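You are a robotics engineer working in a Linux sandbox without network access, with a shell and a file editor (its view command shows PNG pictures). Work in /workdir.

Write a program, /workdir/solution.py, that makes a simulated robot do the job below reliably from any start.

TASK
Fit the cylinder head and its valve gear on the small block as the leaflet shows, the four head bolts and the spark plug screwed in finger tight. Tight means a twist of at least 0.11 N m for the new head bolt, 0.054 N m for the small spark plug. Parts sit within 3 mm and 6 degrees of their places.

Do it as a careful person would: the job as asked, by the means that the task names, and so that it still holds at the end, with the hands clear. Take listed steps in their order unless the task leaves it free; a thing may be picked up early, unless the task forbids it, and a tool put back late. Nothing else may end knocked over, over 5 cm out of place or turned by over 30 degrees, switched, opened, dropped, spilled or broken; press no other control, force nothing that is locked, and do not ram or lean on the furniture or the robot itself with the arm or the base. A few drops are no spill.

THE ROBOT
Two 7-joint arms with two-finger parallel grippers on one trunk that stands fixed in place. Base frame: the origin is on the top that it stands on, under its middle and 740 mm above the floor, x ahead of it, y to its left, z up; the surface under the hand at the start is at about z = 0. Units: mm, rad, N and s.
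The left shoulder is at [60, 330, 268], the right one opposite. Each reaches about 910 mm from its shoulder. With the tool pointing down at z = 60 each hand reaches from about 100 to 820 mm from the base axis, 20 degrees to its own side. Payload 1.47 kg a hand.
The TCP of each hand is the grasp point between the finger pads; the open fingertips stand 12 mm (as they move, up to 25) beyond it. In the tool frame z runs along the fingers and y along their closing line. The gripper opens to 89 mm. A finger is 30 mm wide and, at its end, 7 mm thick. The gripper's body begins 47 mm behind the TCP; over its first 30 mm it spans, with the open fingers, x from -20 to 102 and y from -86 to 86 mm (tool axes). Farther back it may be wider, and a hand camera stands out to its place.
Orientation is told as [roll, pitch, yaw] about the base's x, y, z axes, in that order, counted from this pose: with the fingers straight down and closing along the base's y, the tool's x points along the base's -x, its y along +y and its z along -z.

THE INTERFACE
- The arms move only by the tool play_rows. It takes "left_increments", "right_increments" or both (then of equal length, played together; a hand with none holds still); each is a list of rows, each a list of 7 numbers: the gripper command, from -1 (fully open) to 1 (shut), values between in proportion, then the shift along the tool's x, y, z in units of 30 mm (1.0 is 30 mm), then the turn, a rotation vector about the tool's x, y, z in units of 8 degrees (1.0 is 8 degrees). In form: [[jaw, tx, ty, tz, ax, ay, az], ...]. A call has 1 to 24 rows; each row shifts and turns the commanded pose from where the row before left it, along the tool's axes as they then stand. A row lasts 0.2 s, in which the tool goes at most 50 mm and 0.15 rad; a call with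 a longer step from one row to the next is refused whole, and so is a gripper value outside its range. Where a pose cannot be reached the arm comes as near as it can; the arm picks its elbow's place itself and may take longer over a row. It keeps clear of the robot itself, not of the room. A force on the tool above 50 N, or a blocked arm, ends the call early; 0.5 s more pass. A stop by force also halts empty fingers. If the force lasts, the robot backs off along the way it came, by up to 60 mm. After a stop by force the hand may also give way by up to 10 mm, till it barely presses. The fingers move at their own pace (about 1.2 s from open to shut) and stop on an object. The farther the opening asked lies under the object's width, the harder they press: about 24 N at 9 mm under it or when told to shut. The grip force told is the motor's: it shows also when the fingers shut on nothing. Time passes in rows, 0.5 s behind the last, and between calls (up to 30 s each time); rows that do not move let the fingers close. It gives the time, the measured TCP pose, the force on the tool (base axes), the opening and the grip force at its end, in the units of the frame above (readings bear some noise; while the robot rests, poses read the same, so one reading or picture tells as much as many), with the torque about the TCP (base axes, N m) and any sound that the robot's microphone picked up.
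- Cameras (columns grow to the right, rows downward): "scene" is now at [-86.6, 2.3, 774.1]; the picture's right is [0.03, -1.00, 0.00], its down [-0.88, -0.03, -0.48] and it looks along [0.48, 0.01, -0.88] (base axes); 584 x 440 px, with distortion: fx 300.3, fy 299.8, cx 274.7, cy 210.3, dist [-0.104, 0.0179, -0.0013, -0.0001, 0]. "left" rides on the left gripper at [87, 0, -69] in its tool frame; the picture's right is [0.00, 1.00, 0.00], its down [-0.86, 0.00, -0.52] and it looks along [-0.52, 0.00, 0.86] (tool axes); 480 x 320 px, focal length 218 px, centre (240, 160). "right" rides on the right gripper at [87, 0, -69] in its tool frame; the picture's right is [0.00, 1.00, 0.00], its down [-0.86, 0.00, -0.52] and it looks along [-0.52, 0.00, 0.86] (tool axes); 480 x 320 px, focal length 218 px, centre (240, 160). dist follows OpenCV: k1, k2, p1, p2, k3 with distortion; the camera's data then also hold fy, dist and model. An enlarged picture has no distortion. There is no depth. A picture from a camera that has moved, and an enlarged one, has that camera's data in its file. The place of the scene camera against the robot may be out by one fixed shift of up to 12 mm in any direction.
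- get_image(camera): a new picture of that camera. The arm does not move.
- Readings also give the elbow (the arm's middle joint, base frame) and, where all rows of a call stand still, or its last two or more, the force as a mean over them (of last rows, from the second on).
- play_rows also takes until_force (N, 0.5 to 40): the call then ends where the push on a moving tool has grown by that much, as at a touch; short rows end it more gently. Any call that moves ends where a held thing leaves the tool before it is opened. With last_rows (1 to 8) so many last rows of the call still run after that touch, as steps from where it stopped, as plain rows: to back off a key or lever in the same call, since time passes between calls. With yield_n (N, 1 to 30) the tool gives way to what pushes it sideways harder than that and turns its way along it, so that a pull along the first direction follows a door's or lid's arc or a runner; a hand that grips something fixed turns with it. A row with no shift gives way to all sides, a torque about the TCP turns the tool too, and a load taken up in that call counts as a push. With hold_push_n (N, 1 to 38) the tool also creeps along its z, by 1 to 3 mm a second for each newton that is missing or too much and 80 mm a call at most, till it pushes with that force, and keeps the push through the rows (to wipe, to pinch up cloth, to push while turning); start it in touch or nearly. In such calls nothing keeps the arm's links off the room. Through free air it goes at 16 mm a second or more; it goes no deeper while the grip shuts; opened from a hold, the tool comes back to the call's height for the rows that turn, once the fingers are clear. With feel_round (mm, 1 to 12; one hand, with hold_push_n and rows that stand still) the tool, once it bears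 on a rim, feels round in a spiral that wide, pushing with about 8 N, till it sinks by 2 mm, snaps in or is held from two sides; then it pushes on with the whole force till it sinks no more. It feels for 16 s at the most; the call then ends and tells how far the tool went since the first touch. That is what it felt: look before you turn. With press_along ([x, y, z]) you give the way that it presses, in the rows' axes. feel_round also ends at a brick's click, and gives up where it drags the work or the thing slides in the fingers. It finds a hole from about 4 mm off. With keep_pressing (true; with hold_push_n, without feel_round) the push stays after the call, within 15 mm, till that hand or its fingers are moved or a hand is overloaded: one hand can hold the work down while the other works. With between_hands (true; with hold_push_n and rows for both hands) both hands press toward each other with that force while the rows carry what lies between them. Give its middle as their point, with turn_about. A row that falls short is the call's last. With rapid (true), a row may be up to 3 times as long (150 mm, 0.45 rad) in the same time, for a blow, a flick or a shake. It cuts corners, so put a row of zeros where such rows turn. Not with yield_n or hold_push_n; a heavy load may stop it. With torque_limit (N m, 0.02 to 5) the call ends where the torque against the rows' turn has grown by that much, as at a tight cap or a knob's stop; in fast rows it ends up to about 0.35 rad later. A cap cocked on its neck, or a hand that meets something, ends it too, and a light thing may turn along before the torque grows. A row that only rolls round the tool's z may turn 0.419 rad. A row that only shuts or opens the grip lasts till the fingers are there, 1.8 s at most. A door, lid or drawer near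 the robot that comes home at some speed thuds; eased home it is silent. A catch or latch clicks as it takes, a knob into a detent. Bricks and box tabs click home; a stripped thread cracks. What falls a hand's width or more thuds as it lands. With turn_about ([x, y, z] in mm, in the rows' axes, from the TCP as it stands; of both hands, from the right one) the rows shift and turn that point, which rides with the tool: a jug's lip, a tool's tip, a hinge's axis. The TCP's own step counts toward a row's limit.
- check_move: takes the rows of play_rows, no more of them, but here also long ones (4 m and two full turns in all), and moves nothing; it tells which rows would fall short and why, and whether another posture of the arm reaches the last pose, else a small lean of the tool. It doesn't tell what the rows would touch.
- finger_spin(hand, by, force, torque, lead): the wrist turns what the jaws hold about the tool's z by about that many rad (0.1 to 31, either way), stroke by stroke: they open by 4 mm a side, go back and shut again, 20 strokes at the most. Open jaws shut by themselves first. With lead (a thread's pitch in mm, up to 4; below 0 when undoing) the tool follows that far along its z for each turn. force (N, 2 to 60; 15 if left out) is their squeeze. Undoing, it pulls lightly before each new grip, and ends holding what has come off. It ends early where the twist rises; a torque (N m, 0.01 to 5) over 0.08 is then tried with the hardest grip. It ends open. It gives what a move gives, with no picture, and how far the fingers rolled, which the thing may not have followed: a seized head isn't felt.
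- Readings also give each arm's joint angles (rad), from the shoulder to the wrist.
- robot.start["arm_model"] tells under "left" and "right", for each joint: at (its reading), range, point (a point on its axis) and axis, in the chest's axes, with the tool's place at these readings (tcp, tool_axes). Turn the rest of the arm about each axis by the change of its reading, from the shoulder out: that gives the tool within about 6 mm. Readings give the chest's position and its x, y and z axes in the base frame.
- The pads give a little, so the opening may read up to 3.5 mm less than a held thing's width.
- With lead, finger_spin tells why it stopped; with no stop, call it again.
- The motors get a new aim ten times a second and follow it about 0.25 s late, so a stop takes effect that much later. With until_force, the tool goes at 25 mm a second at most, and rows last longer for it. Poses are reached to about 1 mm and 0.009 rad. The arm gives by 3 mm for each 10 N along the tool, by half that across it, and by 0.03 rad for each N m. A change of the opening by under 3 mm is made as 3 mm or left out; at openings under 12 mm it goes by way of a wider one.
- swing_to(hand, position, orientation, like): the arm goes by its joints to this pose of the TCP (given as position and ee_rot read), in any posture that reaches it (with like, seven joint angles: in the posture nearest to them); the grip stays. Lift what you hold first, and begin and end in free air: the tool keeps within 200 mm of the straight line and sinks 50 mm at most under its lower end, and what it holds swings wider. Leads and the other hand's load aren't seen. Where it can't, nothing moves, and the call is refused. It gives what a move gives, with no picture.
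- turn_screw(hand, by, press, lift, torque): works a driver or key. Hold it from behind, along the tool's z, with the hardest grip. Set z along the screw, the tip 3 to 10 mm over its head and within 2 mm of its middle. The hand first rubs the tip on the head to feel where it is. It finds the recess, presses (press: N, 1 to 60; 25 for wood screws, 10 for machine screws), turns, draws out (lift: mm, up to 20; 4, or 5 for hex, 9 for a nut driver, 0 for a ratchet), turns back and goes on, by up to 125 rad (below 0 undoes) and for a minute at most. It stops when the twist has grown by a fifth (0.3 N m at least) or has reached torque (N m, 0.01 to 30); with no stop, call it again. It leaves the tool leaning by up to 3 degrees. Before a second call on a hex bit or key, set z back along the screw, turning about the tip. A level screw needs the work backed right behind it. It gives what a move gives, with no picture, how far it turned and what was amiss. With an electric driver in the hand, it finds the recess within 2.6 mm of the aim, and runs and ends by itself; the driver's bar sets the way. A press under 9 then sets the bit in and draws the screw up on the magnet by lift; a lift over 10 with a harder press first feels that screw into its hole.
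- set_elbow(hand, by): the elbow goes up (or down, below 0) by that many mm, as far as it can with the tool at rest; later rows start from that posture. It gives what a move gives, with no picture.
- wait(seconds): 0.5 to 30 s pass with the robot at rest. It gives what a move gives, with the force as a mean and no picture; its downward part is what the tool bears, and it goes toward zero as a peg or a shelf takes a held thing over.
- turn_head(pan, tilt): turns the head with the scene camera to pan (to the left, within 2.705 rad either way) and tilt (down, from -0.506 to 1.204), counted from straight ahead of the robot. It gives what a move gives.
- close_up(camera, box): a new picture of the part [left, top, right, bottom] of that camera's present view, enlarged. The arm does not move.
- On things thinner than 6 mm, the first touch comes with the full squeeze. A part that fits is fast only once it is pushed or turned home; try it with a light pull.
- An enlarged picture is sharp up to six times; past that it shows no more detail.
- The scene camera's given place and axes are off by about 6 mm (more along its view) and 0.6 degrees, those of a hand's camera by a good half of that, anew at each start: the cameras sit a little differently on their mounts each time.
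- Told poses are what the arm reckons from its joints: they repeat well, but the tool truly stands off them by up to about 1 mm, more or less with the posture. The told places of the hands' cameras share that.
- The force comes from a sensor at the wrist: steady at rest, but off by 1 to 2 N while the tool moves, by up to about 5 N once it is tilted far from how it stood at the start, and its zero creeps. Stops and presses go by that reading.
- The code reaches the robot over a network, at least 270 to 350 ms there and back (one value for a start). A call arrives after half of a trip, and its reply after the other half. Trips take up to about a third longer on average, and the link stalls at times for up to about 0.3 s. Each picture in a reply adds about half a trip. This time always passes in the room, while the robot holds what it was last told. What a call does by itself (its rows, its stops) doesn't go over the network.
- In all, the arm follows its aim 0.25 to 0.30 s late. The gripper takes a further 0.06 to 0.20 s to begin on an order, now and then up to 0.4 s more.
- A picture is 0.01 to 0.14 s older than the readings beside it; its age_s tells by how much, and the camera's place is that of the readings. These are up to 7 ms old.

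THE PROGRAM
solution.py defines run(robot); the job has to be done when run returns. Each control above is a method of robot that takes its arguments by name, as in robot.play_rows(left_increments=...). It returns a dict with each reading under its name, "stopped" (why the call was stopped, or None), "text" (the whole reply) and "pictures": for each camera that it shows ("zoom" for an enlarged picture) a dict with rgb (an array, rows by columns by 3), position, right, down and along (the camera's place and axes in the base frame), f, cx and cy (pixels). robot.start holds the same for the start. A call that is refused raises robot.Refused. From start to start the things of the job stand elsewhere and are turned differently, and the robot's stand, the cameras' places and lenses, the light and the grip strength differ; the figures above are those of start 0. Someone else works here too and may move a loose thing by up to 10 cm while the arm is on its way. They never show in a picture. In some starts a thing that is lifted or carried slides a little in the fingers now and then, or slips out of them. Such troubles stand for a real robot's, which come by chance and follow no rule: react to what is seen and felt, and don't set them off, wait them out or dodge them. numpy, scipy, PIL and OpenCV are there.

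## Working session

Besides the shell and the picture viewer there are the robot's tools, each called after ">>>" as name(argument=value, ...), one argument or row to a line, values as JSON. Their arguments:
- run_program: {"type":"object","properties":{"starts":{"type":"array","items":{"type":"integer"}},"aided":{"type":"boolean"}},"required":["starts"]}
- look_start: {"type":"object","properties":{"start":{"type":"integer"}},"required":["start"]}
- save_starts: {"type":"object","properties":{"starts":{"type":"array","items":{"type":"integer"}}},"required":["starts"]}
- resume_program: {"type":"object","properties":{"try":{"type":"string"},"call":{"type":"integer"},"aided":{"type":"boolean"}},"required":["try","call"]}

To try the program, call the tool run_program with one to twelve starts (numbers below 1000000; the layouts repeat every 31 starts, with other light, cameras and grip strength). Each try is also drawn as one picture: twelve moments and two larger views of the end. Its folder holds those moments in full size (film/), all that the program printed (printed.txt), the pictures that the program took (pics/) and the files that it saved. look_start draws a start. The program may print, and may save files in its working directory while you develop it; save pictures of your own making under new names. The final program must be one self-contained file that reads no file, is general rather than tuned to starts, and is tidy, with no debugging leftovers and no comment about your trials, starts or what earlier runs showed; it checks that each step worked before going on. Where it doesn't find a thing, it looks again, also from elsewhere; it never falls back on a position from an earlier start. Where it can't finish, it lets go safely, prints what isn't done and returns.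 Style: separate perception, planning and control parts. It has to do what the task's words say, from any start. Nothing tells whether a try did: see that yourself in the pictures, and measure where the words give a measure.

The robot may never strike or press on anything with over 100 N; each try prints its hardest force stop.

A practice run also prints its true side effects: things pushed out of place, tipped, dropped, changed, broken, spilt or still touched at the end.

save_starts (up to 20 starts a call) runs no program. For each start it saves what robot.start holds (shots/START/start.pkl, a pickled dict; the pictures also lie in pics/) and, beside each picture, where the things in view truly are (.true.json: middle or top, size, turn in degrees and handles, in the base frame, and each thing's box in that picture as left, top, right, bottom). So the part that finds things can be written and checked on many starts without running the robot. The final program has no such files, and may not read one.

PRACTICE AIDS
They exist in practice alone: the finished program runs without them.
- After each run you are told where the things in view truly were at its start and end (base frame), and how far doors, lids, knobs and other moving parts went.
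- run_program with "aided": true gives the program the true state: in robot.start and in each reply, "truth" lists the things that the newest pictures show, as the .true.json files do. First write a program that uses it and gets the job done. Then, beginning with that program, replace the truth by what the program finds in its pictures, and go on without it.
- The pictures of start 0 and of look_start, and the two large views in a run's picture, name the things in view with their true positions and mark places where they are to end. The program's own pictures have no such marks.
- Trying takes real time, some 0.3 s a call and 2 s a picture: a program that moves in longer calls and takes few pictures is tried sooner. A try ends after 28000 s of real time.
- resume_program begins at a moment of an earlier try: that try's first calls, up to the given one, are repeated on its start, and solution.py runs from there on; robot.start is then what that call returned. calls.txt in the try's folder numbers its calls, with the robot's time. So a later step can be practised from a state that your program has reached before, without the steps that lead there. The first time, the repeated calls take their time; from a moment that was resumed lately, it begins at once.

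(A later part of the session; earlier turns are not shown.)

```bash
cd /workdir; ls; wc -l src/*.py dev/x_log.py; cat src/a_geometry.py src/b0_robot.py src/b1_kit.py
```

```text
dev
log.txt
old
pics
runs
shots
solution.py
src
start0
  104 src/a_geometry.py
   29 src/b0_robot.py
  237 src/b1_kit.py
  123 src/c1_view.py
  148 src/c2_fit.py
  120 src/c3_search.py
  126 src/c4_scene.py
  233 src/d1_plan.py
  101 src/d2_routes.py
  318 src/e_control.py
  352 src/f_job.py
   78 dev/x_log.py
 1969 total
"""Fits the cylinder head and its valve gear on the block.

The file has five parts: geometry, the kit, perception, planning, control, and the job that ties
them together. Lengths are in mm and angles in degrees unless a name says otherwise.
"""
from collections import Counter
from contextlib import suppress
from dataclasses import dataclass, replace
from functools import cached_property, lru_cache
from heapq import heappop, heappush
from itertools import islice, product

import cv2
import numpy as np
from scipy import ndimage
from scipy.optimize import least_squares
from scipy.spatial.transform import Rotation


# ----------------------------------------------------------------------------------------------
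# Geometry
# ----------------------------------------------------------------------------------------------

X, Y, Z = np.eye(3)
TOOL_DOWN = np.diag([-1.0, 1.0, -1.0])


def rotation(axis, angle):
    return Rotation.from_rotvec(np.radians(angle) * np.asarray(axis, float)).as_matrix()


def heading(angle):
    return np.array([np.cos(np.radians(angle)), np.sin(np.radians(angle)), 0.0])


def bearing(vector):
    return float(np.degrees(np.arctan2(vector[1], vector[0])))


def wrap(angle, period=360.0):
    return (angle + period / 2) % period - period / 2


def unit(vectors):
    return vectors / np.maximum(np.linalg.norm(vectors, axis=-1, keepdims=True), 1e-9)


def apart(a, b):
    """Level distance between two points."""
    return float(np.hypot(a[0] - b[0], a[1] - b[1]))


def off_segment(point, a, b):
    """Level distance from a point to the stretch between two others."""
    along = (b - a)[:2]
    return apart(point, a[:2] + along * np.clip((point - a)[:2] @ along / max(along @ along, 1e-9), 0, 1))


class Pose:
    """A rigid placement: origin p and axes R (columns)."""

    def __init__(self, p=(0, 0, 0), R=None):
        self.p = np.array(p, float)
        self.R = np.eye(3) if R is None else np.array(R, float)

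    @classmethod
    def level(cls, p, yaw=0.0):
        return cls(p, rotation(Z, yaw))

    @classmethod
    def tool(cls, p, yaw):
        """A tool that points straight down."""
        return cls(p, rotation(Z, yaw) @ TOOL_DOWN)

    def __call__(self, points):
        return np.asarray(points, float) @ self.R.T + self.p

    def __matmul__(self, other):
        return Pose(self(other.p), self.R @ other.R)

    def inverse(self):
        return Pose(-self.R.T @ self.p, self.R.T)

    def shifted(self, by):
        return Pose(self.p + by, self.R)

    def turned(self, axis, angle, about=None):
        about, turn = self.p if about is None else about, rotation(axis, angle)
        return Pose(about + turn @ (self.p - about), turn @ self.R)

    def turn_to(self, other):
        """Rotation vector in degrees, in the outer axes, that takes these axes to the other's."""
        return np.degrees(Rotation.from_matrix(other.R @ self.R.T).as_rotvec())

    @property
    def tilt(self):
        """Angle between the own z and the vertical line."""
        return float(np.degrees(np.arccos(min(1.0, abs(self.R[2, 2])))))

    @property
    def yaw(self):
        """Yaw of a part, or of a tool, once its lean is taken out."""
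        R = self.R @ TOOL_DOWN if self.R[2, 2] < 0 else self.R
        return bearing([R[0, 0] + R[1, 1], R[1, 0] - R[0, 1]])


# ----------------------------------------------------------------------------------------------
# What is known beforehand: the robot and the kit
# ----------------------------------------------------------------------------------------------

SIDE_SIGN = {'left': 1, 'right': -1}
SHOULDER = {side: np.array([60.0, 330.0 * sign, 0.0]) for side, sign in SIDE_SIGN.items()}
OTHER_SIDE = {'left': 'right', 'right': 'left'}
MAST = np.zeros(3)
ROBOT_FEET = [(MAST, 50.0)] + [(shoulder, 63.0) for shoulder in SHOULDER.values()]
FULL_OPENING = 88.7
HALF_FINGER = 15.0
HAND_FOCAL = 218.0
HAND_CAMERA = Pose((87, 0, -69), np.transpose([[0, 1, 0], [-0.856, 0, -0.517], [-0.517, 0, 0.856]]))


def fingertip(width):
    """How far the fingertips stand beyond the TCP at this opening; the fingers swing on 55 mm links."""
    return float(np.sqrt(55 ** 2 - (width / 2 - 8.9) ** 2) - 30.04)


def plain_yaw(side, place):
    """The tool's yaw with the wrist in the middle of its range: the camera is on the side away from the shoulder."""
    return bearing(place - SHOULDER[side]) + 180


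def wrist_twist(side, tool):
    return wrap(tool.yaw - plain_yaw(side, tool.p))


def line(a, b):
    """Rows of (point, tangent) along a straight edge."""
    a, b = np.array(a, float), np.array(b, float)
    count = max(3, int(np.linalg.norm(b - a) / 1.6))
    shares = (np.arange(count)[:, None] + 0.5) / count
    return np.stack([a + shares * (b - a), np.tile(unit(b - a), (count, 1))], 1)


def ring(centre, radius, axis=Z):
    angles = np.linspace(0, 2 * np.pi, int(np.clip(5 * radius, 24, 64)), endpoint=False)[:, None]
    outward = np.cos(angles) * np.cross(axis, Y) + np.sin(angles) * Y
    return np.stack([centre + radius * outward, np.cross(axis, outward)], 1)


def border(x, y, z, corner=0.5):
    """The sides of a level rectangle that spans these ranges, without its rounded corners."""
    return np.vstack([line((x[0] + corner, at, z), (x[1] - corner, at, z)) for at in y]
                     + [line((at, y[0] + corner, z), (at, y[1] - corner, z)) for at in x])


def hexagon(z, radius):
    """A level hexagon with corners on the y axis."""
    corners = [radius * heading(angle) + z * Z for angle in range(30, 391, 60)]
    return np.vstack([line(a, b) for a, b in zip(corners, corners[1:])])


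class Box:
    SKIN = 0.35

    def __init__(self, x, y, z):
        self.low, self.high = np.transpose([x, y, z]).astype(float)
        self.corners = np.array([(a, b, c) for a in x for b in y for c in z], float)

    def _excess(self, points):
        return np.maximum(self.low - points, points - self.high)

    def distance(self, points):
        """The mm from each point to the surface; below 0 inside."""
        excess = self._excess(points)
        return np.linalg.norm(np.maximum(excess, 0), axis=-1) + np.minimum(excess.max(-1), 0)

    def surface(self, pitch):
        steps = [np.linspace(a, b, int(np.ceil((b - a) / pitch)) + 1) for a, b in zip(self.low, self.high)]
        points = np.stack(np.meshgrid(*steps), -1).reshape(-1, 3)
        return points[Box._excess(self, points).max(1) > -1e-6]

    def span(self, starts, ways):
        """Where rays enter and leave what lies under the skin."""
        meets = (np.array([[self.low + self.SKIN], [self.high - self.SKIN]]) - starts) / (ways + 1e-9)
        return meets.min(0).max(1), meets.max(0).min(1)

    def outline(self, eye):
        return []


class Rod(Box):
    """A cylinder along an axis, between two stations on it. A `plain` one has a smooth wall."""

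    def __init__(self, radius, first, last, axis=Z, centre=(0, 0, 0), plain=True):
        self.radius, self.axis, self.plain = radius, axis, plain
        self.ends = np.array([centre + first * axis, centre + last * axis], float)
        super().__init__(*(self.ends + radius * np.outer([-1, 1], 1 - axis)).T)
        self.corners = np.vstack([ring(end, radius, axis)[::2, 0] for end in self.ends])

    def _excess(self, points):
        radial = np.linalg.norm((points - self.ends[0]) * (1 - self.axis), axis=-1) - self.radius
        return np.stack([radial, super()._excess(points) @ self.axis], -1)

    def span(self, starts, ways):
        enters, leaves = super().span(starts, ways)
        starts, ways = (starts - self.ends[0]) * (1 - self.axis), ways * (1 - self.axis)
        a, b = (ways ** 2).sum(1) + 1e-9, (starts * ways).sum(1)
        root = np.sqrt(np.maximum(b ** 2 - a * ((starts ** 2).sum(1) - (self.radius - self.SKIN) ** 2), 0))
        return np.maximum(enters, (-b - root) / a), np.minimum(leaves, (-b + root) / a)

    def outline(self, eye):
        """The two lines along which the wall turns away from an eye."""
        across = np.cross(self.axis, unit(eye - self.ends.mean(0)))
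        if not self.plain or np.linalg.norm(across) < 0.2:
            return []
        return [line(*(self.ends + side * self.radius * unit(across))) for side in (-1, 1)]


def lobe(ends, angle, heel=8.8, reach=8.4, nose=4.5):
    """The solids and the edges of a cam lobe on the x axis, its nose so many degrees from z."""
    out, sine = rotation(X, angle) @ Z, (heel - nose) / reach
    flanks = [sine * out + side * np.sqrt(1 - sine ** 2) * np.cross(X, out) for side in (-1, 1)]
    edges = []
    for centre in np.outer(ends, X):
        back, front = ring(centre, heel, X), ring(centre + reach * out, nose, X)
        edges += [back[back[:, 0] @ out < sine * heel], front[front[:, 0] @ out > reach + sine * nose]]
        edges += [line(centre + heel * flank, centre + reach * out + nose * flank) for flank in flanks]
    middle = Rod((heel + nose) / 2, *ends, X, reach / 2 * out, plain=False)
    return [Rod(heel, *ends, X), middle, Rod(nose, *ends, X, reach * out)], edges


@dataclass(eq=False)
class Kind:
    """A kind of part in its own frame, in which z is up when the part is fitted."""
    name: str
    count: int
    material: str
    solids: list                    # its bulk, the piece that it is first known by ahead of the others
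    edges: list                     # its sharp edges
    period: float = 0.0             # the turn about z that leaves it alike; 0 for any
    stand: float = 0.0              # the height of the rack that it is laid out on
    laid_out: tuple = (Pose(),)     # its usual poses over the bench

    def __post_init__(self):
        self.edges = np.vstack(self.edges)
        self.corners = np.vstack([solid.corners for solid in self.solids])
        self.middle = (self.corners.min(0) + self.corners.max(0)) / 2
        self.radius = float(np.linalg.norm(self.corners - self.middle, axis=1).max())


DECK = 80.0
BOLT_HOLES = [(-38, 20), (38, -20), (38, 20), (-38, -20)]
DOWEL_HOLES = [(-45, 35), (24, -35)]
BORES = [(-14, 0), (14, 0)]
PLUG_HOLE = (0, -27)
TOWER_TOPS = [(x, y) for x in ((-46.75, -29.25), (29.25, 46.75)) for y in ((-28, -8), (8, 28))]
SHAFT_STEPS = [(8, -45, -25.2), (6.5, -23.1, -16.2), (6.5, -5.8, 11.7), (6.5, 22.2, 29.1), (8, 31.3, 51.1)]
COLLARS = [(-49, -45), (-25.2, -23.1), (29.1, 31.3), (51.1, 55)]
LOBE_ANGLES = {(-16.2, -5.8): -48, (11.7, 22.2): 48}
PLATE = Box((-98, 98), (-64, 64), (0, 6))

BLOCK = Kind(
    'block', 1, 'plate',
    [PLATE, Box((-62, 62), (-47, 47), (6, DECK))] + [Rod(9, 6, 14, centre=(x, y, 0), plain=False) for x in (-85, 85) for y in (-50, 50)],
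    [border((-59, 59), (-44, 44), DECK, 6), ring((0, 0, DECK), 26)]
    + [ring((*at, DECK), 5.1) for at in BOLT_HOLES] + [ring((*at, DECK), 5.5) for at in DOWEL_HOLES],
    period=360)
DOWEL = Kind('dowel', 2, 'steel', [Rod(5, 0, 24)], [ring(24 * Z, 3.9), ring(Z, 5)])
GASKET = Kind(
    'gasket', 1, 'orange', [Box((-59, 59), (-44, 44), (0, 2))],
    [border((-59, 59), (-44, 44), 2, 6), ring(2 * Z, 26)]
    + [ring((*at, 2), 5.1) for at in BOLT_HOLES] + [ring((*at, 2), 6) for at in DOWEL_HOLES],
    period=360, stand=6, laid_out=(Pose(14 * Z),))
HEAD = Kind(
    'head', 1, 'steel',
    [Box((-59, 59), (-44, 44), (0, 20)), Box((-30, 30), (-15, 15), (19, 31))]
    + [Box(x, y, (19, 46)) for x, y in TOWER_TOPS] + [Box(x, (-9, 9), (19, 37)) for x, _ in TOWER_TOPS[::2]],
    [border((-59, 59), (-44, 44), 20, 6), ring((*PLUG_HOLE, 20), 5.4)]
    + [ring((*at, 20), 6) for at in DOWEL_HOLES] + [ring((*at, 31), 11.9) for at in BORES]
    + [ring((*at, 46), 5.1) for at in BOLT_HOLES] + [border(x, y, 46) for x, y in TOWER_TOPS],
    period=360)
SPRING = Kind('spring', 2, 'blue', [Rod(8.5, 1, 21)], [ring(21 * Z, 8.5), ring(21 * Z, 6), ring(Z, 8.5)])
TAPPET = Kind('tappet', 2, 'steel', [Rod(11, 0, 16.5)], [ring(16.5 * Z, 10.4)])
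CAMSHAFT = Kind(
    'camshaft', 1, 'steel',
    [Rod(*step, X) for step in SHAFT_STEPS] + [Rod(9.7, *ends, X, plain=False) for ends in COLLARS]
    + [Rod(8.8, *ends, X, plain=False) for ends in LOBE_ANGLES] + [Rod(22.6, -55, -49, X, plain=False)],
    [ring(x * X, 22.6, X) for x in (-55, -49)] + [ring(x * X, 9.7, X) for x in np.ravel(COLLARS)[1:]]
    + [ring(x * X, 8.8, X) for ends in LOBE_ANGLES for x in ends],
    period=360, stand=16, laid_out=(Pose(16.6 * Z, rotation(Y, 7.0)), Pose(26 * Z)))
LOBES = [Kind('lobe', 1, 'steel', *lobe(ends, angle)) for ends, angle in LOBE_ANGLES.items()]
CAP = Kind('cap', 2, 'steel', [Box((-8.75, 8.75), (-28, 28), (0, 14))],
           [border((-8.75, 8.75), (-28, 28), 14), ring((0, -20, 14), 5.1), ring((0, 20, 14), 5.1)], period=180)
WASHER = Kind('washer', 4, 'brass', [Rod(9, 0, 3, plain=False)], [ring(3 * Z, 9), ring(3 * Z, 5)],
              stand=10, laid_out=(Pose(14.3 * Z),))
BOLT = Kind('bolt', 4, 'steel', [Rod(7, 75, 85, plain=False), Rod(9, 73, 75, plain=False), Rod(4, 0, 73)],
            [hexagon(85, 8.05), ring(74 * Z, 9), ring(0 * Z, 3.6)],
            period=60, stand=42, laid_out=(Pose(6 * Z),))
PLUG = Kind(
    'plug', 1, 'steel',
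    [Rod(5.5, 48, 64), Rod(6, 32, 48), Rod(3, 64, 74), Rod(8, 24, 32, plain=False), Rod(7.3, 12, 24), Rod(4.5, 0, 12)],
    [ring(74 * Z, 2.5), ring(64 * Z, 5.3), ring(0 * Z, 4.2)],
    stand=18, laid_out=(Pose(6 * Z),))
LOOSE_KINDS = (HEAD, GASKET, CAMSHAFT, CAP, TAPPET, SPRING, WASHER, BOLT, PLUG, DOWEL)


@dataclass(eq=False)
class Part:
    kind: Kind
    pose: Pose

    @property
    def middle(self):
        return self.pose(self.kind.middle)

    @property
    def corners(self):
        return self.pose(self.kind.corners)

    @property
    def period(self):
        """The turn about the vertical that leaves it alike; 0 for any."""
        return 360 if self.pose.tilt > 30 else self.kind.period

    @property
    def on_stand(self):
        usual = self.kind.laid_out[-1].p[2]
        return self.kind.stand > 0 and self.pose.R[2, 2] > 0.9 and abs(self.pose.p[2] - usual) < 4

    def outline(self, eye):
        """Points and tangents of its edges and round walls for an eye, leaving out what is sunk in its rack."""
        own_eye = self.pose.inverse()(eye)
        rows = np.vstack([self.kind.edges] + [row for solid in self.kind.solids for row in solid.outline(own_eye)])
        points, tangents = self.pose(rows[:, 0]), rows[:, 1] @ self.pose.R.T
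        above = (points[:, 2] > self.kind.stand) | (not self.on_stand)
        return points[above], tangents[above]

    def hides(self, points, eye):
        inverse = self.pose.inverse()
        starts = inverse(points)
        spans = [solid.span(starts, unit(inverse(eye) - starts)) for solid in self.kind.solids]
        return np.any([leaves > np.maximum(enters, 0) for enters, leaves in spans], 0)

    def distance(self, points):
        own = self.pose.inverse()(points)
        return np.min([solid.distance(own) for solid in self.kind.solids], 0)

    def moved(self, by):
        return Part(self.kind, by @ self.pose)


@lru_cache(maxsize=None)
def fingers(width):
    """The fingers and their links at this opening, in the tool's frame."""
    tip, half = fingertip(width), width / 2
    pieces = [(HALF_FINGER, half, half + 7, tip - 9, tip), (HALF_FINGER, half, half + 13.5, tip - 45, tip - 8),
              (17, half, half + 28, -48, tip - 44), (20, 0, half + 48, -77, -47)]
    solids = [Box((-x, x), sorted((sign * a, sign * b)), z) for x, a, b, *z in pieces for sign in (-1, 1)]
    return Kind('fingers', 1, '', solids, [np.zeros((0, 2, 3))])


HAND_BODY = [Box((-37, 37), (-50, 50), (-130, -65)), Box((-55, -33), (-30, 30), (-125, -80)),
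             Box((37, 106), (-24, 24), (-100, -60))]


@lru_cache(maxsize=None)
def hand_points(width):
    """Points all over the hand at this opening, in the tool's frame."""
    solids = fingers(width).solids
    return np.vstack([solid.surface(7.5) for solid in solids[:4]] + [solid.surface(20) for solid in solids[4:] + HAND_BODY])
```

```bash
cd /workdir; cat src/e_control.py
```

```text
# ----------------------------------------------------------------------------------------------
# Control
# ----------------------------------------------------------------------------------------------

class Setback(Exception):
    """A try at something went wrong; another one may succeed. `tool` is a pose that did not work."""

    def __init__(self, what, tool=None):
        super().__init__(what)
        self.tool = tool


class Arm:
    """Moves one arm to poses in the base frame and takes pictures with its camera."""

    ROW_MM, ROW_DEGREES, ROWS_PER_CALL = 30.0, 8.0, 24

    def __init__(self, robot, side, readings):
        self.robot, self.side, self.readings = robot, side, readings
        self.aim = self.pose
        self.jaw = self._jaw_for(self.width)
        self.camera = Camera()

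    # Readings

    def _reading(self, name):
        return self.readings[f'{self.side}_{name}']

    @property
    def pose(self):
        axes = Rotation.from_euler('xyz', self._reading('ee_rot')).as_matrix() @ TOOL_DOWN
        return Pose(self._reading('position'), axes)

    @property
    def width(self):
        return self._reading('grip_width')

    @property
    def twist(self):
        """The wrist's turn from the middle of its range."""
        last_joint = np.degrees(self._reading('joint angles')[6]) * SIDE_SIGN[self.side]
        twist = wrist_twist(self.side, self.pose)
        return twist + 360 * round((last_joint - twist) / 360)

    # Rows

    @staticmethod
    def _jaw_for(width):
        return float(np.clip(1 - 2 * width / FULL_OPENING, -1, 1))

    def _rows(self, goals, step, turn):
        """Rows through the goals, rounded as the robot rounds them, each with the pose it ends at."""
        rows, at = [], self.aim
        for goal in goals:
            start, spin = at, at.turn_to(goal)
            count = int(np.ceil(max(np.linalg.norm(goal.p - start.p) / step, np.linalg.norm(spin) / turn, 1)))
            for share in np.arange(1, count + 1) / count:
                wanted = Pose(start.p + share * (goal.p - start.p), rotation(spin, share) @ start.R)
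                shift = (at.R.T @ (wanted.p - at.p)).round(1)
                angles = (at.R.T @ at.turn_to(wanted)).round(1)
                at = at @ Pose(shift, rotation(angles, 1))
                row = [self.jaw, *(shift / self.ROW_MM), *(angles / self.ROW_DEGREES)]
                rows.append(([float(value) for value in row], at))
        return rows

    def _call(self, control, **arguments):
        try:
            reply = getattr(self.robot, control)(**arguments)
        except self.robot.Refused as refusal:
            raise Setback(f'{control} was refused: {refusal}') from refusal
        self.readings.update(reply)
        return reply

    def _play(self, rows, **options):
        return self._call('play_rows', **{f'{self.side}_increments': rows}, **options)

    def _still(self, count, **options):
        return self._play([[self.jaw] + [0.0] * 6] * count, **options)

    def _anchor(self):
        """Keeps the reckoned aim within the arm's known play of the measured pose."""
        pose = self.pose
        spin = np.clip(pose.turn_to(self.aim), -0.25, 0.25)
        self.aim = Pose(pose.p + np.clip(self.aim.p - pose.p, -0.5, 0.5), rotation(spin, 1) @ pose.R)

    # Moves

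    def can_reach(self, goals):
        goals = goals or [self.aim]
        for thin in range(1, len(goals) + 1):
            rows = [row for row, _ in self._rows(goals[::-thin][::-1], 600, 120)]
            if len(rows) <= self.ROWS_PER_CALL:
                break
        return 'fall short' not in self._call('check_move', **{f'{self.side}_increments': rows})['text']

    def move(self, *goals, step=45.0, turn=8.3, **guard):
        """Goes through the goals. Tells whether it got to the last one."""
        rows = self._rows(goals, step, turn)
        for first in range(0, len(rows), self.ROWS_PER_CALL):
            batch = rows[first:first + self.ROWS_PER_CALL]
            reply = self._play([row for row, _ in batch], **guard)
            if reply['stopped'] or 'out of reach' in reply['text']:
                self.aim = self.pose
                return False
            self.aim = batch[-1][1]
        self._anchor()
        return True

    def settle(self, goal):
        """Goes to a goal nearby in free air and corrects what is left of the error."""
        for _ in range(3):
            if np.abs(goal.p - self.pose.p).max() < 0.55 and np.abs(self.pose.turn_to(goal)).max() < 0.3:
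                break
            self.move(goal)

    def rise(self, by, **options):
        return self.move(self.aim.shifted(by * Z), **options)

    def press(self, force, seconds, **options):
        """Creeps straight down until the tool pushes with this force, and more where a lean blurs its feel."""
        if self.aim.tilt > 2:
            options['press_along'] = (-self.aim.R[2]).round(3).tolist()
        self._still(int(np.clip(seconds / 0.2, 2, self.ROWS_PER_CALL)), hold_push_n=force + self.aim.tilt // 12, **options)
        self.aim = self.pose

    def grip(self, width):
        self.jaw = self._jaw_for(width)
        self._still(1)

    def spin(self, radians, thread):
        """Screws what stands between the fingers in or, below 0, out. Tells why it stopped, if it did."""
        reply = self._call('finger_spin', hand=self.side, by=radians, torque=thread.torque,
                           lead=float(np.sign(radians) * thread.pitch))
        self.aim, self.jaw = self.pose, self._jaw_for(self.width)
        return reply['stopped']

    def swing(self, goal):
        """Goes by the joints to an upright goal, into the plain posture with the elbow up."""
        azimuth = float(np.radians(bearing(goal.p - SHOULDER[self.side])))
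        self._call('swing_to', hand=self.side, position=goal.p.tolist(), orientation=[0.0, 0.0, float(np.radians(goal.yaw))],
                   like=[-SIDE_SIGN[self.side] * azimuth, -0.4, 0.0, 1.9, 0.0, 1.6, 0.0])
        self.aim = self.pose

    # Pictures

    def pictures(self, left, top, width, tiles=1):
        """Enlarged views that tile a box of the camera's picture."""
        wide = 3 * int(np.ceil(width / tiles / 3))
        high = wide * 2 // 3
        left, top = int(np.clip(left, 0, 480 - tiles * wide)), int(np.clip(top, 0, 320 - tiles * high))
        views = []
        for row, column in np.ndindex(tiles, tiles):
            x, y = left + column * wide, top + row * high
            reply = self._call('close_up', camera=self.side, box=[x, y, x + wide, y + high])
            views.append(View(reply['pictures']['zoom'], self.camera, Part(fingers(round(self.width)), self.pose)))
        return views

    def overview(self):
        """All that the camera sees beside the fingers."""
        return self.pictures(102, 6, 276, tiles=2)

    def pictures_of(self, points, margin, tiles=1):
        """Enlarged views that take in these points, and so many mm round them."""
        seen = (self.pose @ HAND_CAMERA @ self.camera.mount).inverse()(points)
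        depths = np.maximum(seen[:, 2:], 20)
        pixels = (240, 160) + HAND_FOCAL * seen[:, :2] / depths
        room = HAND_FOCAL * margin / depths
        low, high = np.clip([(pixels - room).min(0), (pixels + room).max(0)], 0, (480, 320))
        width = np.clip(max((high - low) * (1, 1.5)), 80 * tiles, 474)
        return self.pictures(*((low + high) / 2 - (width / 2, width / 3)), width, tiles)


class Hands:
    """Takes one arm at a time about the bench while the other is parked, and handles parts with it."""

    HOVER = 30.0

    def __init__(self, robot, scene):
        readings = dict(robot.start)
        self.arms = {side: Arm(robot, side, readings) for side in SIDE_SIGN}
        self.scene = scene
        self.blocks = {}        # the block's pose as each arm reckons it, once its camera is calibrated
        self.arm = None         # the arm that is out
        self.held = None        # the part in its hand, in the tool's frame
        self.held_width = 0.0

    # Getting about

    def path(self, goal):
        arm = self.arm
        return route(self.scene, arm.side, arm.aim, arm.twist, goal, bulk(arm.width, self.held))

    def visit(self, tools):
        """Goes to the first of these poses that the arm can get to. Tells whether there was one."""
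        paths = (self.path(tool) for tool in islice(tools, 10))
        return any(self.arm.can_reach(path) and self.arm.move(*path) for path in paths)

    def travel(self, goal):
        for _ in range(2):
            arrived = self.arm.move(*self.path(goal))
            self.check_hold()
            if arrived:
                return
            self.arm.rise(50)
        raise Setback(f'the {self.arm.side} arm did not get through', goal)

    def fold(self, arm):
        """Parks an arm by its joints, from high over the bench."""
        arm.move(Pose((min(arm.aim.p[0], 380), arm.aim.p[1], 400), arm.aim.R))
        arm.swing(park_pose(arm.side))

    def park(self):
        if self.arm:
            goal = park_pose(self.arm.side)
            if self.arm.move(*self.path(goal)):
                with suppress(Setback):
                    self.arm.swing(goal)
            else:
                self.arm.rise(150)
                self.fold(self.arm)
        self.arm = None

    def use(self, side):
        if self.arm is not self.arms[side]:
            self.park()
            self.arm = self.arms[side]
        if side in self.blocks:
            self.scene.see_block_at(self.blocks[side])

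    def sides(self):
        """The cost of going on with each arm that is fit for work."""
        return {side: 8 * (self.arms[side] is not self.arm) for side in self.blocks}

    def in_turn(self):
        return sorted(self.arms, key=lambda side: self.arms[side] is not self.arm)

    # Handling

    def hover(self, tool, opening):
        self.arm.grip(opening)
        self.travel(tool.shifted(self.HOVER * Z))

    def reach_down(self, tool):
        """Lowers the open fingers from where they hover, the last bit slowly."""
        arm = self.arm
        arm.settle(tool.shifted(self.HOVER * Z))
        if arm.move(*(tool.shifted(height * Z) for height in (4, 2.7, 1.6, 0.7, 0)), step=5, until_force=6):
            arm.settle(tool)
        elif arm.pose.p[2] > tool.p[2] + 2:
            arm.rise(self.HOVER, step=12)
            raise Setback('the fingers met something', tool)

    def take(self, way):
        """Closes on a part from where the hand hovers, and lifts it."""
        arm, part = self.arm, way.part
        self.reach_down(way.pick)
        arm.grip(0)
        width = arm.width
        if abs(width - way.hold.width) > 3.5:
            self.let_go(way.opening)
            if width < 3:
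                self.scene.loose.remove(part)
                self.scene.absent.append(part)
            raise Setback(f'the fingers missed the {part.kind.name}', way.pick)
        planned, point = way.grasp.inverse(), way.hold.point
        actual = arm.pose.inverse() @ part.pose
        self.held, self.held_width = Part(part.kind, planned.shifted((actual(point) - planned(point)) * [1, 0, 1])), width
        self.scene.loose.remove(part)
        lifted = arm.rise(self.HOVER + depth_in_rack(part), step=12)
        self.check_hold()
        if not lifted:
            raise Setback(f'the {part.kind.name} did not come up', way.pick)

    def check_hold(self):
        if self.held and self.arm.width < self.held_width - 3:
            kind, self.held = self.held.kind, None
            raise Setback(f'the {kind.name} slipped out of the fingers')

    def lower(self, goal, push):
        """Presses down until the tool is at the goal or sinks no more. Gives the mm that it stays above it."""
        arm = self.arm
        for _ in range(5):
            before = arm.pose.p[2] - goal.p[2]
            arm.press(push, 1.2 + max(0, before) / 14)
            self.check_hold()
            left = arm.pose.p[2] - goal.p[2]
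            if left < 0.7 or before - left < 0.4:
                break
        return left

    def insert(self, goal, entry, push, slack):
        """Brings the held part down through its guides, feeling for them if it lands beside. Tells whether it went in."""
        self.travel(goal.shifted((entry + 4) * Z))
        self.arm.settle(goal.shifted((entry + 4) * Z))
        left = self.lower(goal, push)
        if left > slack and entry > slack:
            self.arm.press(push + 4, 2, feel_round=3)
            left = self.lower(goal, push)
        return left <= slack

    def let_go(self, opening):
        self.arm.grip(opening)
        self.held = None
        self.arm.rise(self.HOVER, step=12)

    def release(self):
        self.let_go(self.held_width + 7)

    def screw_in(self, thread):
        """Turns the screw between the fingers till it stops. Tells whether it is tight and how far the hand sank."""
        start = self.arm.pose.p[2]
        for _ in range(4):
            stopped = self.arm.spin(31, thread)
            if stopped:
                break
        return 'torque asked for' in (stopped or ''), start - self.arm.pose.p[2]
```

```bash
cd /workdir; cat src/f_job.py
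```

```text
# ----------------------------------------------------------------------------------------------
# The job: looking
# ----------------------------------------------------------------------------------------------

class Eyes:
    """Takes the hands' cameras to where they are needed, and keeps the scene up to date."""

    def __init__(self, hands):
        self.hands, self.scene = hands, hands.scene
        self.sweeps = 0
        self.doubted = []       # places where a view from the side did not bear out the one from above

    # The whole bench

    def sweep_bench(self):
        """Views of the whole bench, from other places than the last time."""
        hands, views = self.hands, []
        for side in hands.in_turn():
            hands.use(side)
            own = [view for tool in survey_poses(side, self.sweeps % 2) if hands.visit([tool]) for view in hands.arm.overview()]
            if own and hands.arm.camera.wood is None:
                hands.arm.camera.wood = bench_hue(own)
            views += own
        self.sweeps += 1
        return views

    def calibrate(self, side, sweep):
        hands, block = self.hands, self.scene.block
        hands.use(side)
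        deck, camera = block.pose(BLOCK.edges[:, 0]), hands.arm.camera
        views = [view for tools in calibration_viewpoints(self.scene, side) if hands.visit(tools)
                 for view in hands.arm.pictures_of(deck, 12)]
        if len(views) < 5:
            views += [view for view in sweep if view.camera is camera and view.shows(deck.mean(0), 20)]
        block = calibrate(camera, views, block)
        if block:
            hands.blocks[side] = block.pose

    def get_bearings(self):
        hands, scene, views = self.hands, self.scene, []
        for arm in hands.arms.values():
            hands.fold(arm)
        while scene.block is None and self.sweeps < 2:
            views += self.sweep_bench()
            scene.find_block(views)
        if scene.block is None:
            raise Setback('the block is not in sight')
        scene.map_heights(views)
        for side in hands.in_turn():
            self.calibrate(side, views)
        if not hands.blocks:
            raise Setback('neither camera sees the block well')
        hands.use(min(hands.blocks, key=hands.sides().get))
        scene.take_stock(views)

    def survey(self):
        self.scene.take_stock(self.sweep_bench())

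    def seek(self, kind, near):
        """Looks round a place for a part that is gone. Tells whether it was found."""
        hands, scene, before = self.hands, self.scene, self.scene.loose_ones(kind)
        for turn in (0, 90):
            yaw = plain_yaw(hands.arm.side, near) + turn
            if hands.visit(viewpoints(scene, hands.arm.side, near * [1, 1, 0], yaw, hands.arm.width, 340, 20)):
                scene.find_missing(kind, hands.arm.overview())
            found = [part for part in scene.loose_ones(kind) if part not in before]
            if found:
                if found[0].on_stand and apart(found[0].middle, near) > 12:
                    self.survey()
                return True
        return False

    # Single parts

    def look_at(self, part, yaw, lean=12, height=None):
        """Goes above a part and takes a picture of it; none where no viewpoint is in reach."""
        hands, corners = self.hands, part.corners
        top = np.array([*part.middle[:2], corners[:, 2].max()])
        tools = viewpoints(self.scene, hands.arm.side, top, yaw, hands.arm.width, height or 140 + part.kind.radius / 2, lean)
        return hands.arm.pictures_of(corners, 12) if hands.visit(tools) else []

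    def sight(self, part, views, reach, trust=1.0, **plays):
        """Moves a part to where the views show it, or with less trust only part of the way. Tells whether they show it."""
        if not views:
            return False
        score, seen = locate(part, views, self.scene.besides(part), reach, 30 if part.period == 60 else 6, **plays)
        if score > convincing(part.kind):
            part.pose = part.pose.turned(part.pose.turn_to(seen.pose), trust).shifted(trust * (seen.pose.p - part.pose.p))
        return score > convincing(part.kind)

    def study_shaft(self, shaft, views):
        """Measures the camshaft's height, slope and roll from above and from two or three more sides."""
        arm, along = self.hands.arm, bearing(shaft.pose.R[:, 0])
        lobes = arm.pictures_of(shaft.pose([(-18, 0, 0), (24, 0, 0)]), 15)
        for yaw in sorted(along + np.array([-65, 65, 180]), key=lambda yaw: wrap(yaw - plain_yaw(arm.side, shaft.middle))):
            slanted = self.look_at(shaft, yaw, lean=42, height=125)
            views = views + slanted
            lobes += arm.pictures_of(shaft.pose([(-18, 0, 0), (24, 0, 0)]), 15) if slanted else []
        self.sight(shaft, views, 3, height_play=10, tip_play=3)
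        shaft.pose = read_roll(shaft, lobes, self.scene.besides(shaft))

    def examine(self, way):
        """Measures a loose part from above. Gives the views."""
        part = way.part
        views = self.look_at(part, way.pick.yaw)
        if not views:
            raise Setback(f'no view of the {part.kind.name}', way.pick)
        if not self.sight(part, views, 8):
            self.scene.loose.remove(part)
            self.seek(part.kind, part.middle)
            self.scene.absent.append(part)
            raise Setback(f'the {part.kind.name} is not where it was')
        if part.kind is CAMSHAFT:
            self.study_shaft(part, views)
        return views

    def confirm(self, part, from_above):
        """Checks, from where the hand hovers, that a part is still there and as high as it was taken to be."""
        views, others = self.hands.arm.pictures_of(part.corners, 8), self.scene.besides(part)
        if share_in_sight(part, views[0], others) < 0.4 or any(apart(part.middle, place) < 3 for place in self.doubted):
            return
        score, seen = locate(part, views, others, 2.5, 3)
        if score > 0.8 * convincing(part.kind) and apart(seen.middle, part.middle) < 2:
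            return
        _, seen = locate(part, from_above + views, others, 2, 3, height_play=10)
        if min(agreement(seen, [view], others)[0] for view in from_above + views) < 0.8 * convincing(part.kind):
            self.doubted.append(part.middle)
            raise Setback(f'the {part.kind.name} has moved')
        part.pose = seen.pose

    def look_over(self, part):
        """Views a part that was just let go from the side and from above, and with it what it lies on.

        Tells whether the part was seen.
        """
        arm, scene = self.hands.arm, self.scene
        from_side = arm.pictures_of(part.corners, 10)
        heads = scene.fitted_ones(HEAD)
        wide = self.look_at(heads[0] if heads else Part(GASKET, scene.block.pose.shifted(DECK * Z)), arm.pose.yaw, height=190)
        for other in heads + scene.bare_washers():
            if other is not part:
                self.sight(other, wide, 4, trust=0.5 if other.kind is HEAD else 1)
        from_above = arm.pictures_of(part.corners, 10) if wide and part.kind.radius < 50 else wide
        if not self.sight(part, from_above, 4) and not self.sight(part, from_above, 14):
            return False
        if part.kind is CAMSHAFT:
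            self.study_shaft(part, from_above)
        elif share_in_sight(part, from_side[0], scene.besides(part)) > 0.3:
            _, seen = locate(part, from_above + from_side, scene.besides(part), 1, 2, height_play=10)
            if abs(seen.pose.p[2] - part.pose.p[2]) > 2 and agreement(seen, from_side, scene.besides(part))[0] > convincing(part.kind):
                part.pose = seen.pose
        return True


# ----------------------------------------------------------------------------------------------
# The job: the leaflet, step by step
# ----------------------------------------------------------------------------------------------

class Job:
    TRIES = 10
    ROLL_PLAY = 3.5

    def __init__(self, robot):
        self.scene = Scene()
        self.hands = Hands(robot, self.scene)
        self.eyes = Eyes(self.hands)
        self.tight = []
        self.corrections = Counter()    # per seat, how often its part had to be taken again

    def do(self):
        self.eyes.get_bearings()
        for index, step in enumerate(STEPS):
            for _ in range(len(step.places) + 4):
                vacancies = self.vacancies(STEPS[:index + 1])
                if vacancies:
                    self.fill(*vacancies[0])
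            if self.vacancies(STEPS[:index + 1]):
                raise Setback('the parts do not stay on their seats')
            for part in self.scene.fitted_ones(step.kind) if step.thread else ():
                self.tighten(step, part)

    def vacancies(self, steps):
        return [(step, place) for step in steps for place in step.places if not self.filled(step, place)]

    def filled(self, step, place):
        return bool(self.scene.fitted_ones(step.base) and self.scene.fitted_at(step.kind, step.seat(self.scene, place).p))

    def undone(self):
        screws = [part for step in STEPS if step.thread for part in self.scene.fitted_ones(step.kind)]
        return ([f'fit a {step.kind.name}' for step, _ in self.vacancies(STEPS)]
                + [f'tighten a {part.kind.name}' for part in screws if part not in self.tight])

    # Fitting

    def fill(self, step, place):
        """Puts a part on one seat."""
        hands, shunned, stopovers = self.hands, [], 0
        for _ in range(self.TRIES):
            way = None
            try:
                way, views = self.prepare(step, place, shunned, stopovers)
                hands.hover(way.pick, way.opening)
                self.eyes.confirm(way.part, views)
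                hands.take(way)
                if way.spot:
                    stopovers += 1
                    self.set_down(way.part, way.spot)
                else:
                    self.seat(step, place, way)
            except Setback as setback:
                print(f'Trying again: {setback}.')
                shunned += [(hands.arm.side, setback.tool)] if setback.tool and hands.arm else []
                if way and way.part not in self.scene.parts + self.scene.absent:
                    self.recover(way.part)
            if self.filled(step, place):
                return
        raise Setback(f'the {step.kind.name} could not be fitted')

    def supply(self, kind):
        """The loose parts to choose from; one that lies askew on the block comes first."""
        scene = self.scene
        for _ in range(2):
            if not scene.loose_ones(kind):
                self.eyes.survey()
        if not scene.loose_ones(kind):
            scene.absent.clear()
            raise Setback(f'no {kind.name} is in sight')
        return [part for part in scene.loose_ones(kind) if part.middle[2] > DECK - 15] or scene.loose_ones(kind)

    def prepare(self, step, place, shunned, stopovers):
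        """Plans a transfer that rests on a close look at its part, and that the arm says it can go."""
        hands, parts, views, seen_by = self.hands, self.supply(step.kind), [], None
        for _ in range(16):
            way = Planner(self.scene, step, step.seat(self.scene, place), parts, hands.sides(), shunned, stopovers).best()
            if way is None:
                break
            hands.use(way.side)
            if seen_by != way.side:
                hands.arm.grip(way.opening)
                parts, views, seen_by = [way.part], self.eyes.examine(way), way.side
                continue
            goal = way.place(step, step.seat(self.scene, place))
            paths = transfer_routes(self.scene, way, hands.arm.aim, hands.arm.twist, goal, step.entry)
            refused = next((path[-1] for path in paths if not hands.arm.can_reach(path)), None)
            if refused is None:
                return way, views
            shunned.append((way.side, refused))
        hands.park()
        raise Setback(f'no way to take the {step.kind.name}')

    def set_down(self, part, pose):
        """Puts the held part on the bench or back in its rack."""
        hands = self.hands
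        part.pose = pose
        hands.insert(pose @ hands.held.pose.inverse(), depth_in_rack(part) + 4, push=4, slack=8)
        hands.release()
        self.scene.loose.append(part)

    def recover(self, part):
        """After a setback on the way, puts a part back where it was taken from, or looks for it if it has fallen."""
        hands = self.hands
        with suppress(Setback):
            if hands.held:
                self.set_down(part, part.pose)
                return
        if hands.held:
            raise Setback(f'the {part.kind.name} cannot be put back')
        self.eyes.seek(part.kind, hands.arm.pose.p)

    def seat(self, step, place, way):
        """Puts the held part on its seat and looks at it."""
        hands, scene, part = self.hands, self.scene, way.part
        seat = step.seat(scene, place)
        washer = scene.fitted_at(WASHER, seat.p) if step.kind is BOLT else None
        aim = seat.shifted((washer.pose.p - seat.p) * [0.5, 0.5, 0]) if washer else seat
        goal = way.place(step, aim, hands.held.pose.inverse())
        gap = (goal @ hands.held.pose).p[2] - seat.p[2]
        if not hands.insert(goal, step.entry - gap, step.push, step.slack):
            hands.arm.move(goal.shifted((step.entry + 8) * Z), step=12)
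            raise Setback(f'the {step.kind.name} does not go in', goal)
        part.pose = Pose((*(hands.arm.pose @ hands.held.pose).p[:2], seat.p[2]), (seat @ way.turn).R)
        hands.release()
        scene.fitted.append(part)
        if not self.eyes.look_over(part):
            scene.fitted.remove(part)
            if self.eyes.seek(step.kind, seat.p):
                return
            scene.fitted.append(part)
        self.review(step, place, part, meant=abs(roll_of(way.turn)) < 1)
        for washer in scene.bare_washers():
            if min(apart(washer.pose.p, step.seat(scene, hole).p) for hole in BOLT_HOLES) > 2.8:
                scene.loosen(washer)

    def review(self, step, place, part, meant):
        """Counts a part as loose again unless it lies well on its seat; each correction makes the test milder."""
        off = step.seat(self.scene, place).inverse() @ part.pose
        faults = [apart(off.p, (0, 0)) / step.play, off.p[2] / 3, abs(roll_of(off)) / self.ROLL_PLAY]
        if max(faults) > 1 + 0.35 * self.corrections[step, place]:
            self.corrections[step, place] += meant
            self.scene.loosen(part)

    # Tightening

    def tighten(self, step, part):
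        """Screws a part in until it is tight and down."""
        hands, eyes, thread = self.hands, self.eyes, step.thread
        width = HOLDS[step.kind][0].width
        for _ in range(4):
            try:
                choice = screw_grasp(self.scene, step, part, hands.sides())
                if choice is None:
                    break
                side, tool = choice
                hands.use(side)
                hands.arm.grip(width + 8)
                eyes.sight(part, eyes.look_at(part, tool.yaw), 5)
                _, tool = screw_grasp(self.scene, step, part, {side: 0}) or choice
                hands.hover(tool, width + 8)
                hands.reach_down(tool)
                tight, sunk = hands.screw_in(thread)
                hands.arm.rise(hands.HOVER + 10, step=12)
                home = step.seat(self.scene, (0, 0)).p[2] - thread.length
                part.pose = part.pose.shifted(-np.clip(sunk, 0, max(0, part.pose.p[2] - home)) * Z)
                if tight and part.pose.p[2] > home + 2:
                    eyes.look_over(part)
                if tight and part.pose.p[2] < home + 2.5:
                    self.tight.append(part)
                    return
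            except Setback as setback:
                print(f'Trying again: {setback}.')
        raise Setback(f'the {step.kind.name} could not be tightened')

    def withdraw(self):
        """Lets go of what is held, low over the bench, and parks the arm."""
        hands = self.hands
        with suppress(Setback):
            if hands.held:
                hands.lower(hands.arm.pose.shifted(-hands.arm.pose.p[2] * Z), push=4)
                hands.release()
        with suppress(Setback):
            hands.park()


def run(robot):
    job = Job(robot)
    try:
        job.do()
    except Setback as reason:
        print(f'Stopped: {reason}. Not done: {"; ".join(job.undone())}.')
    job.withdraw()
```

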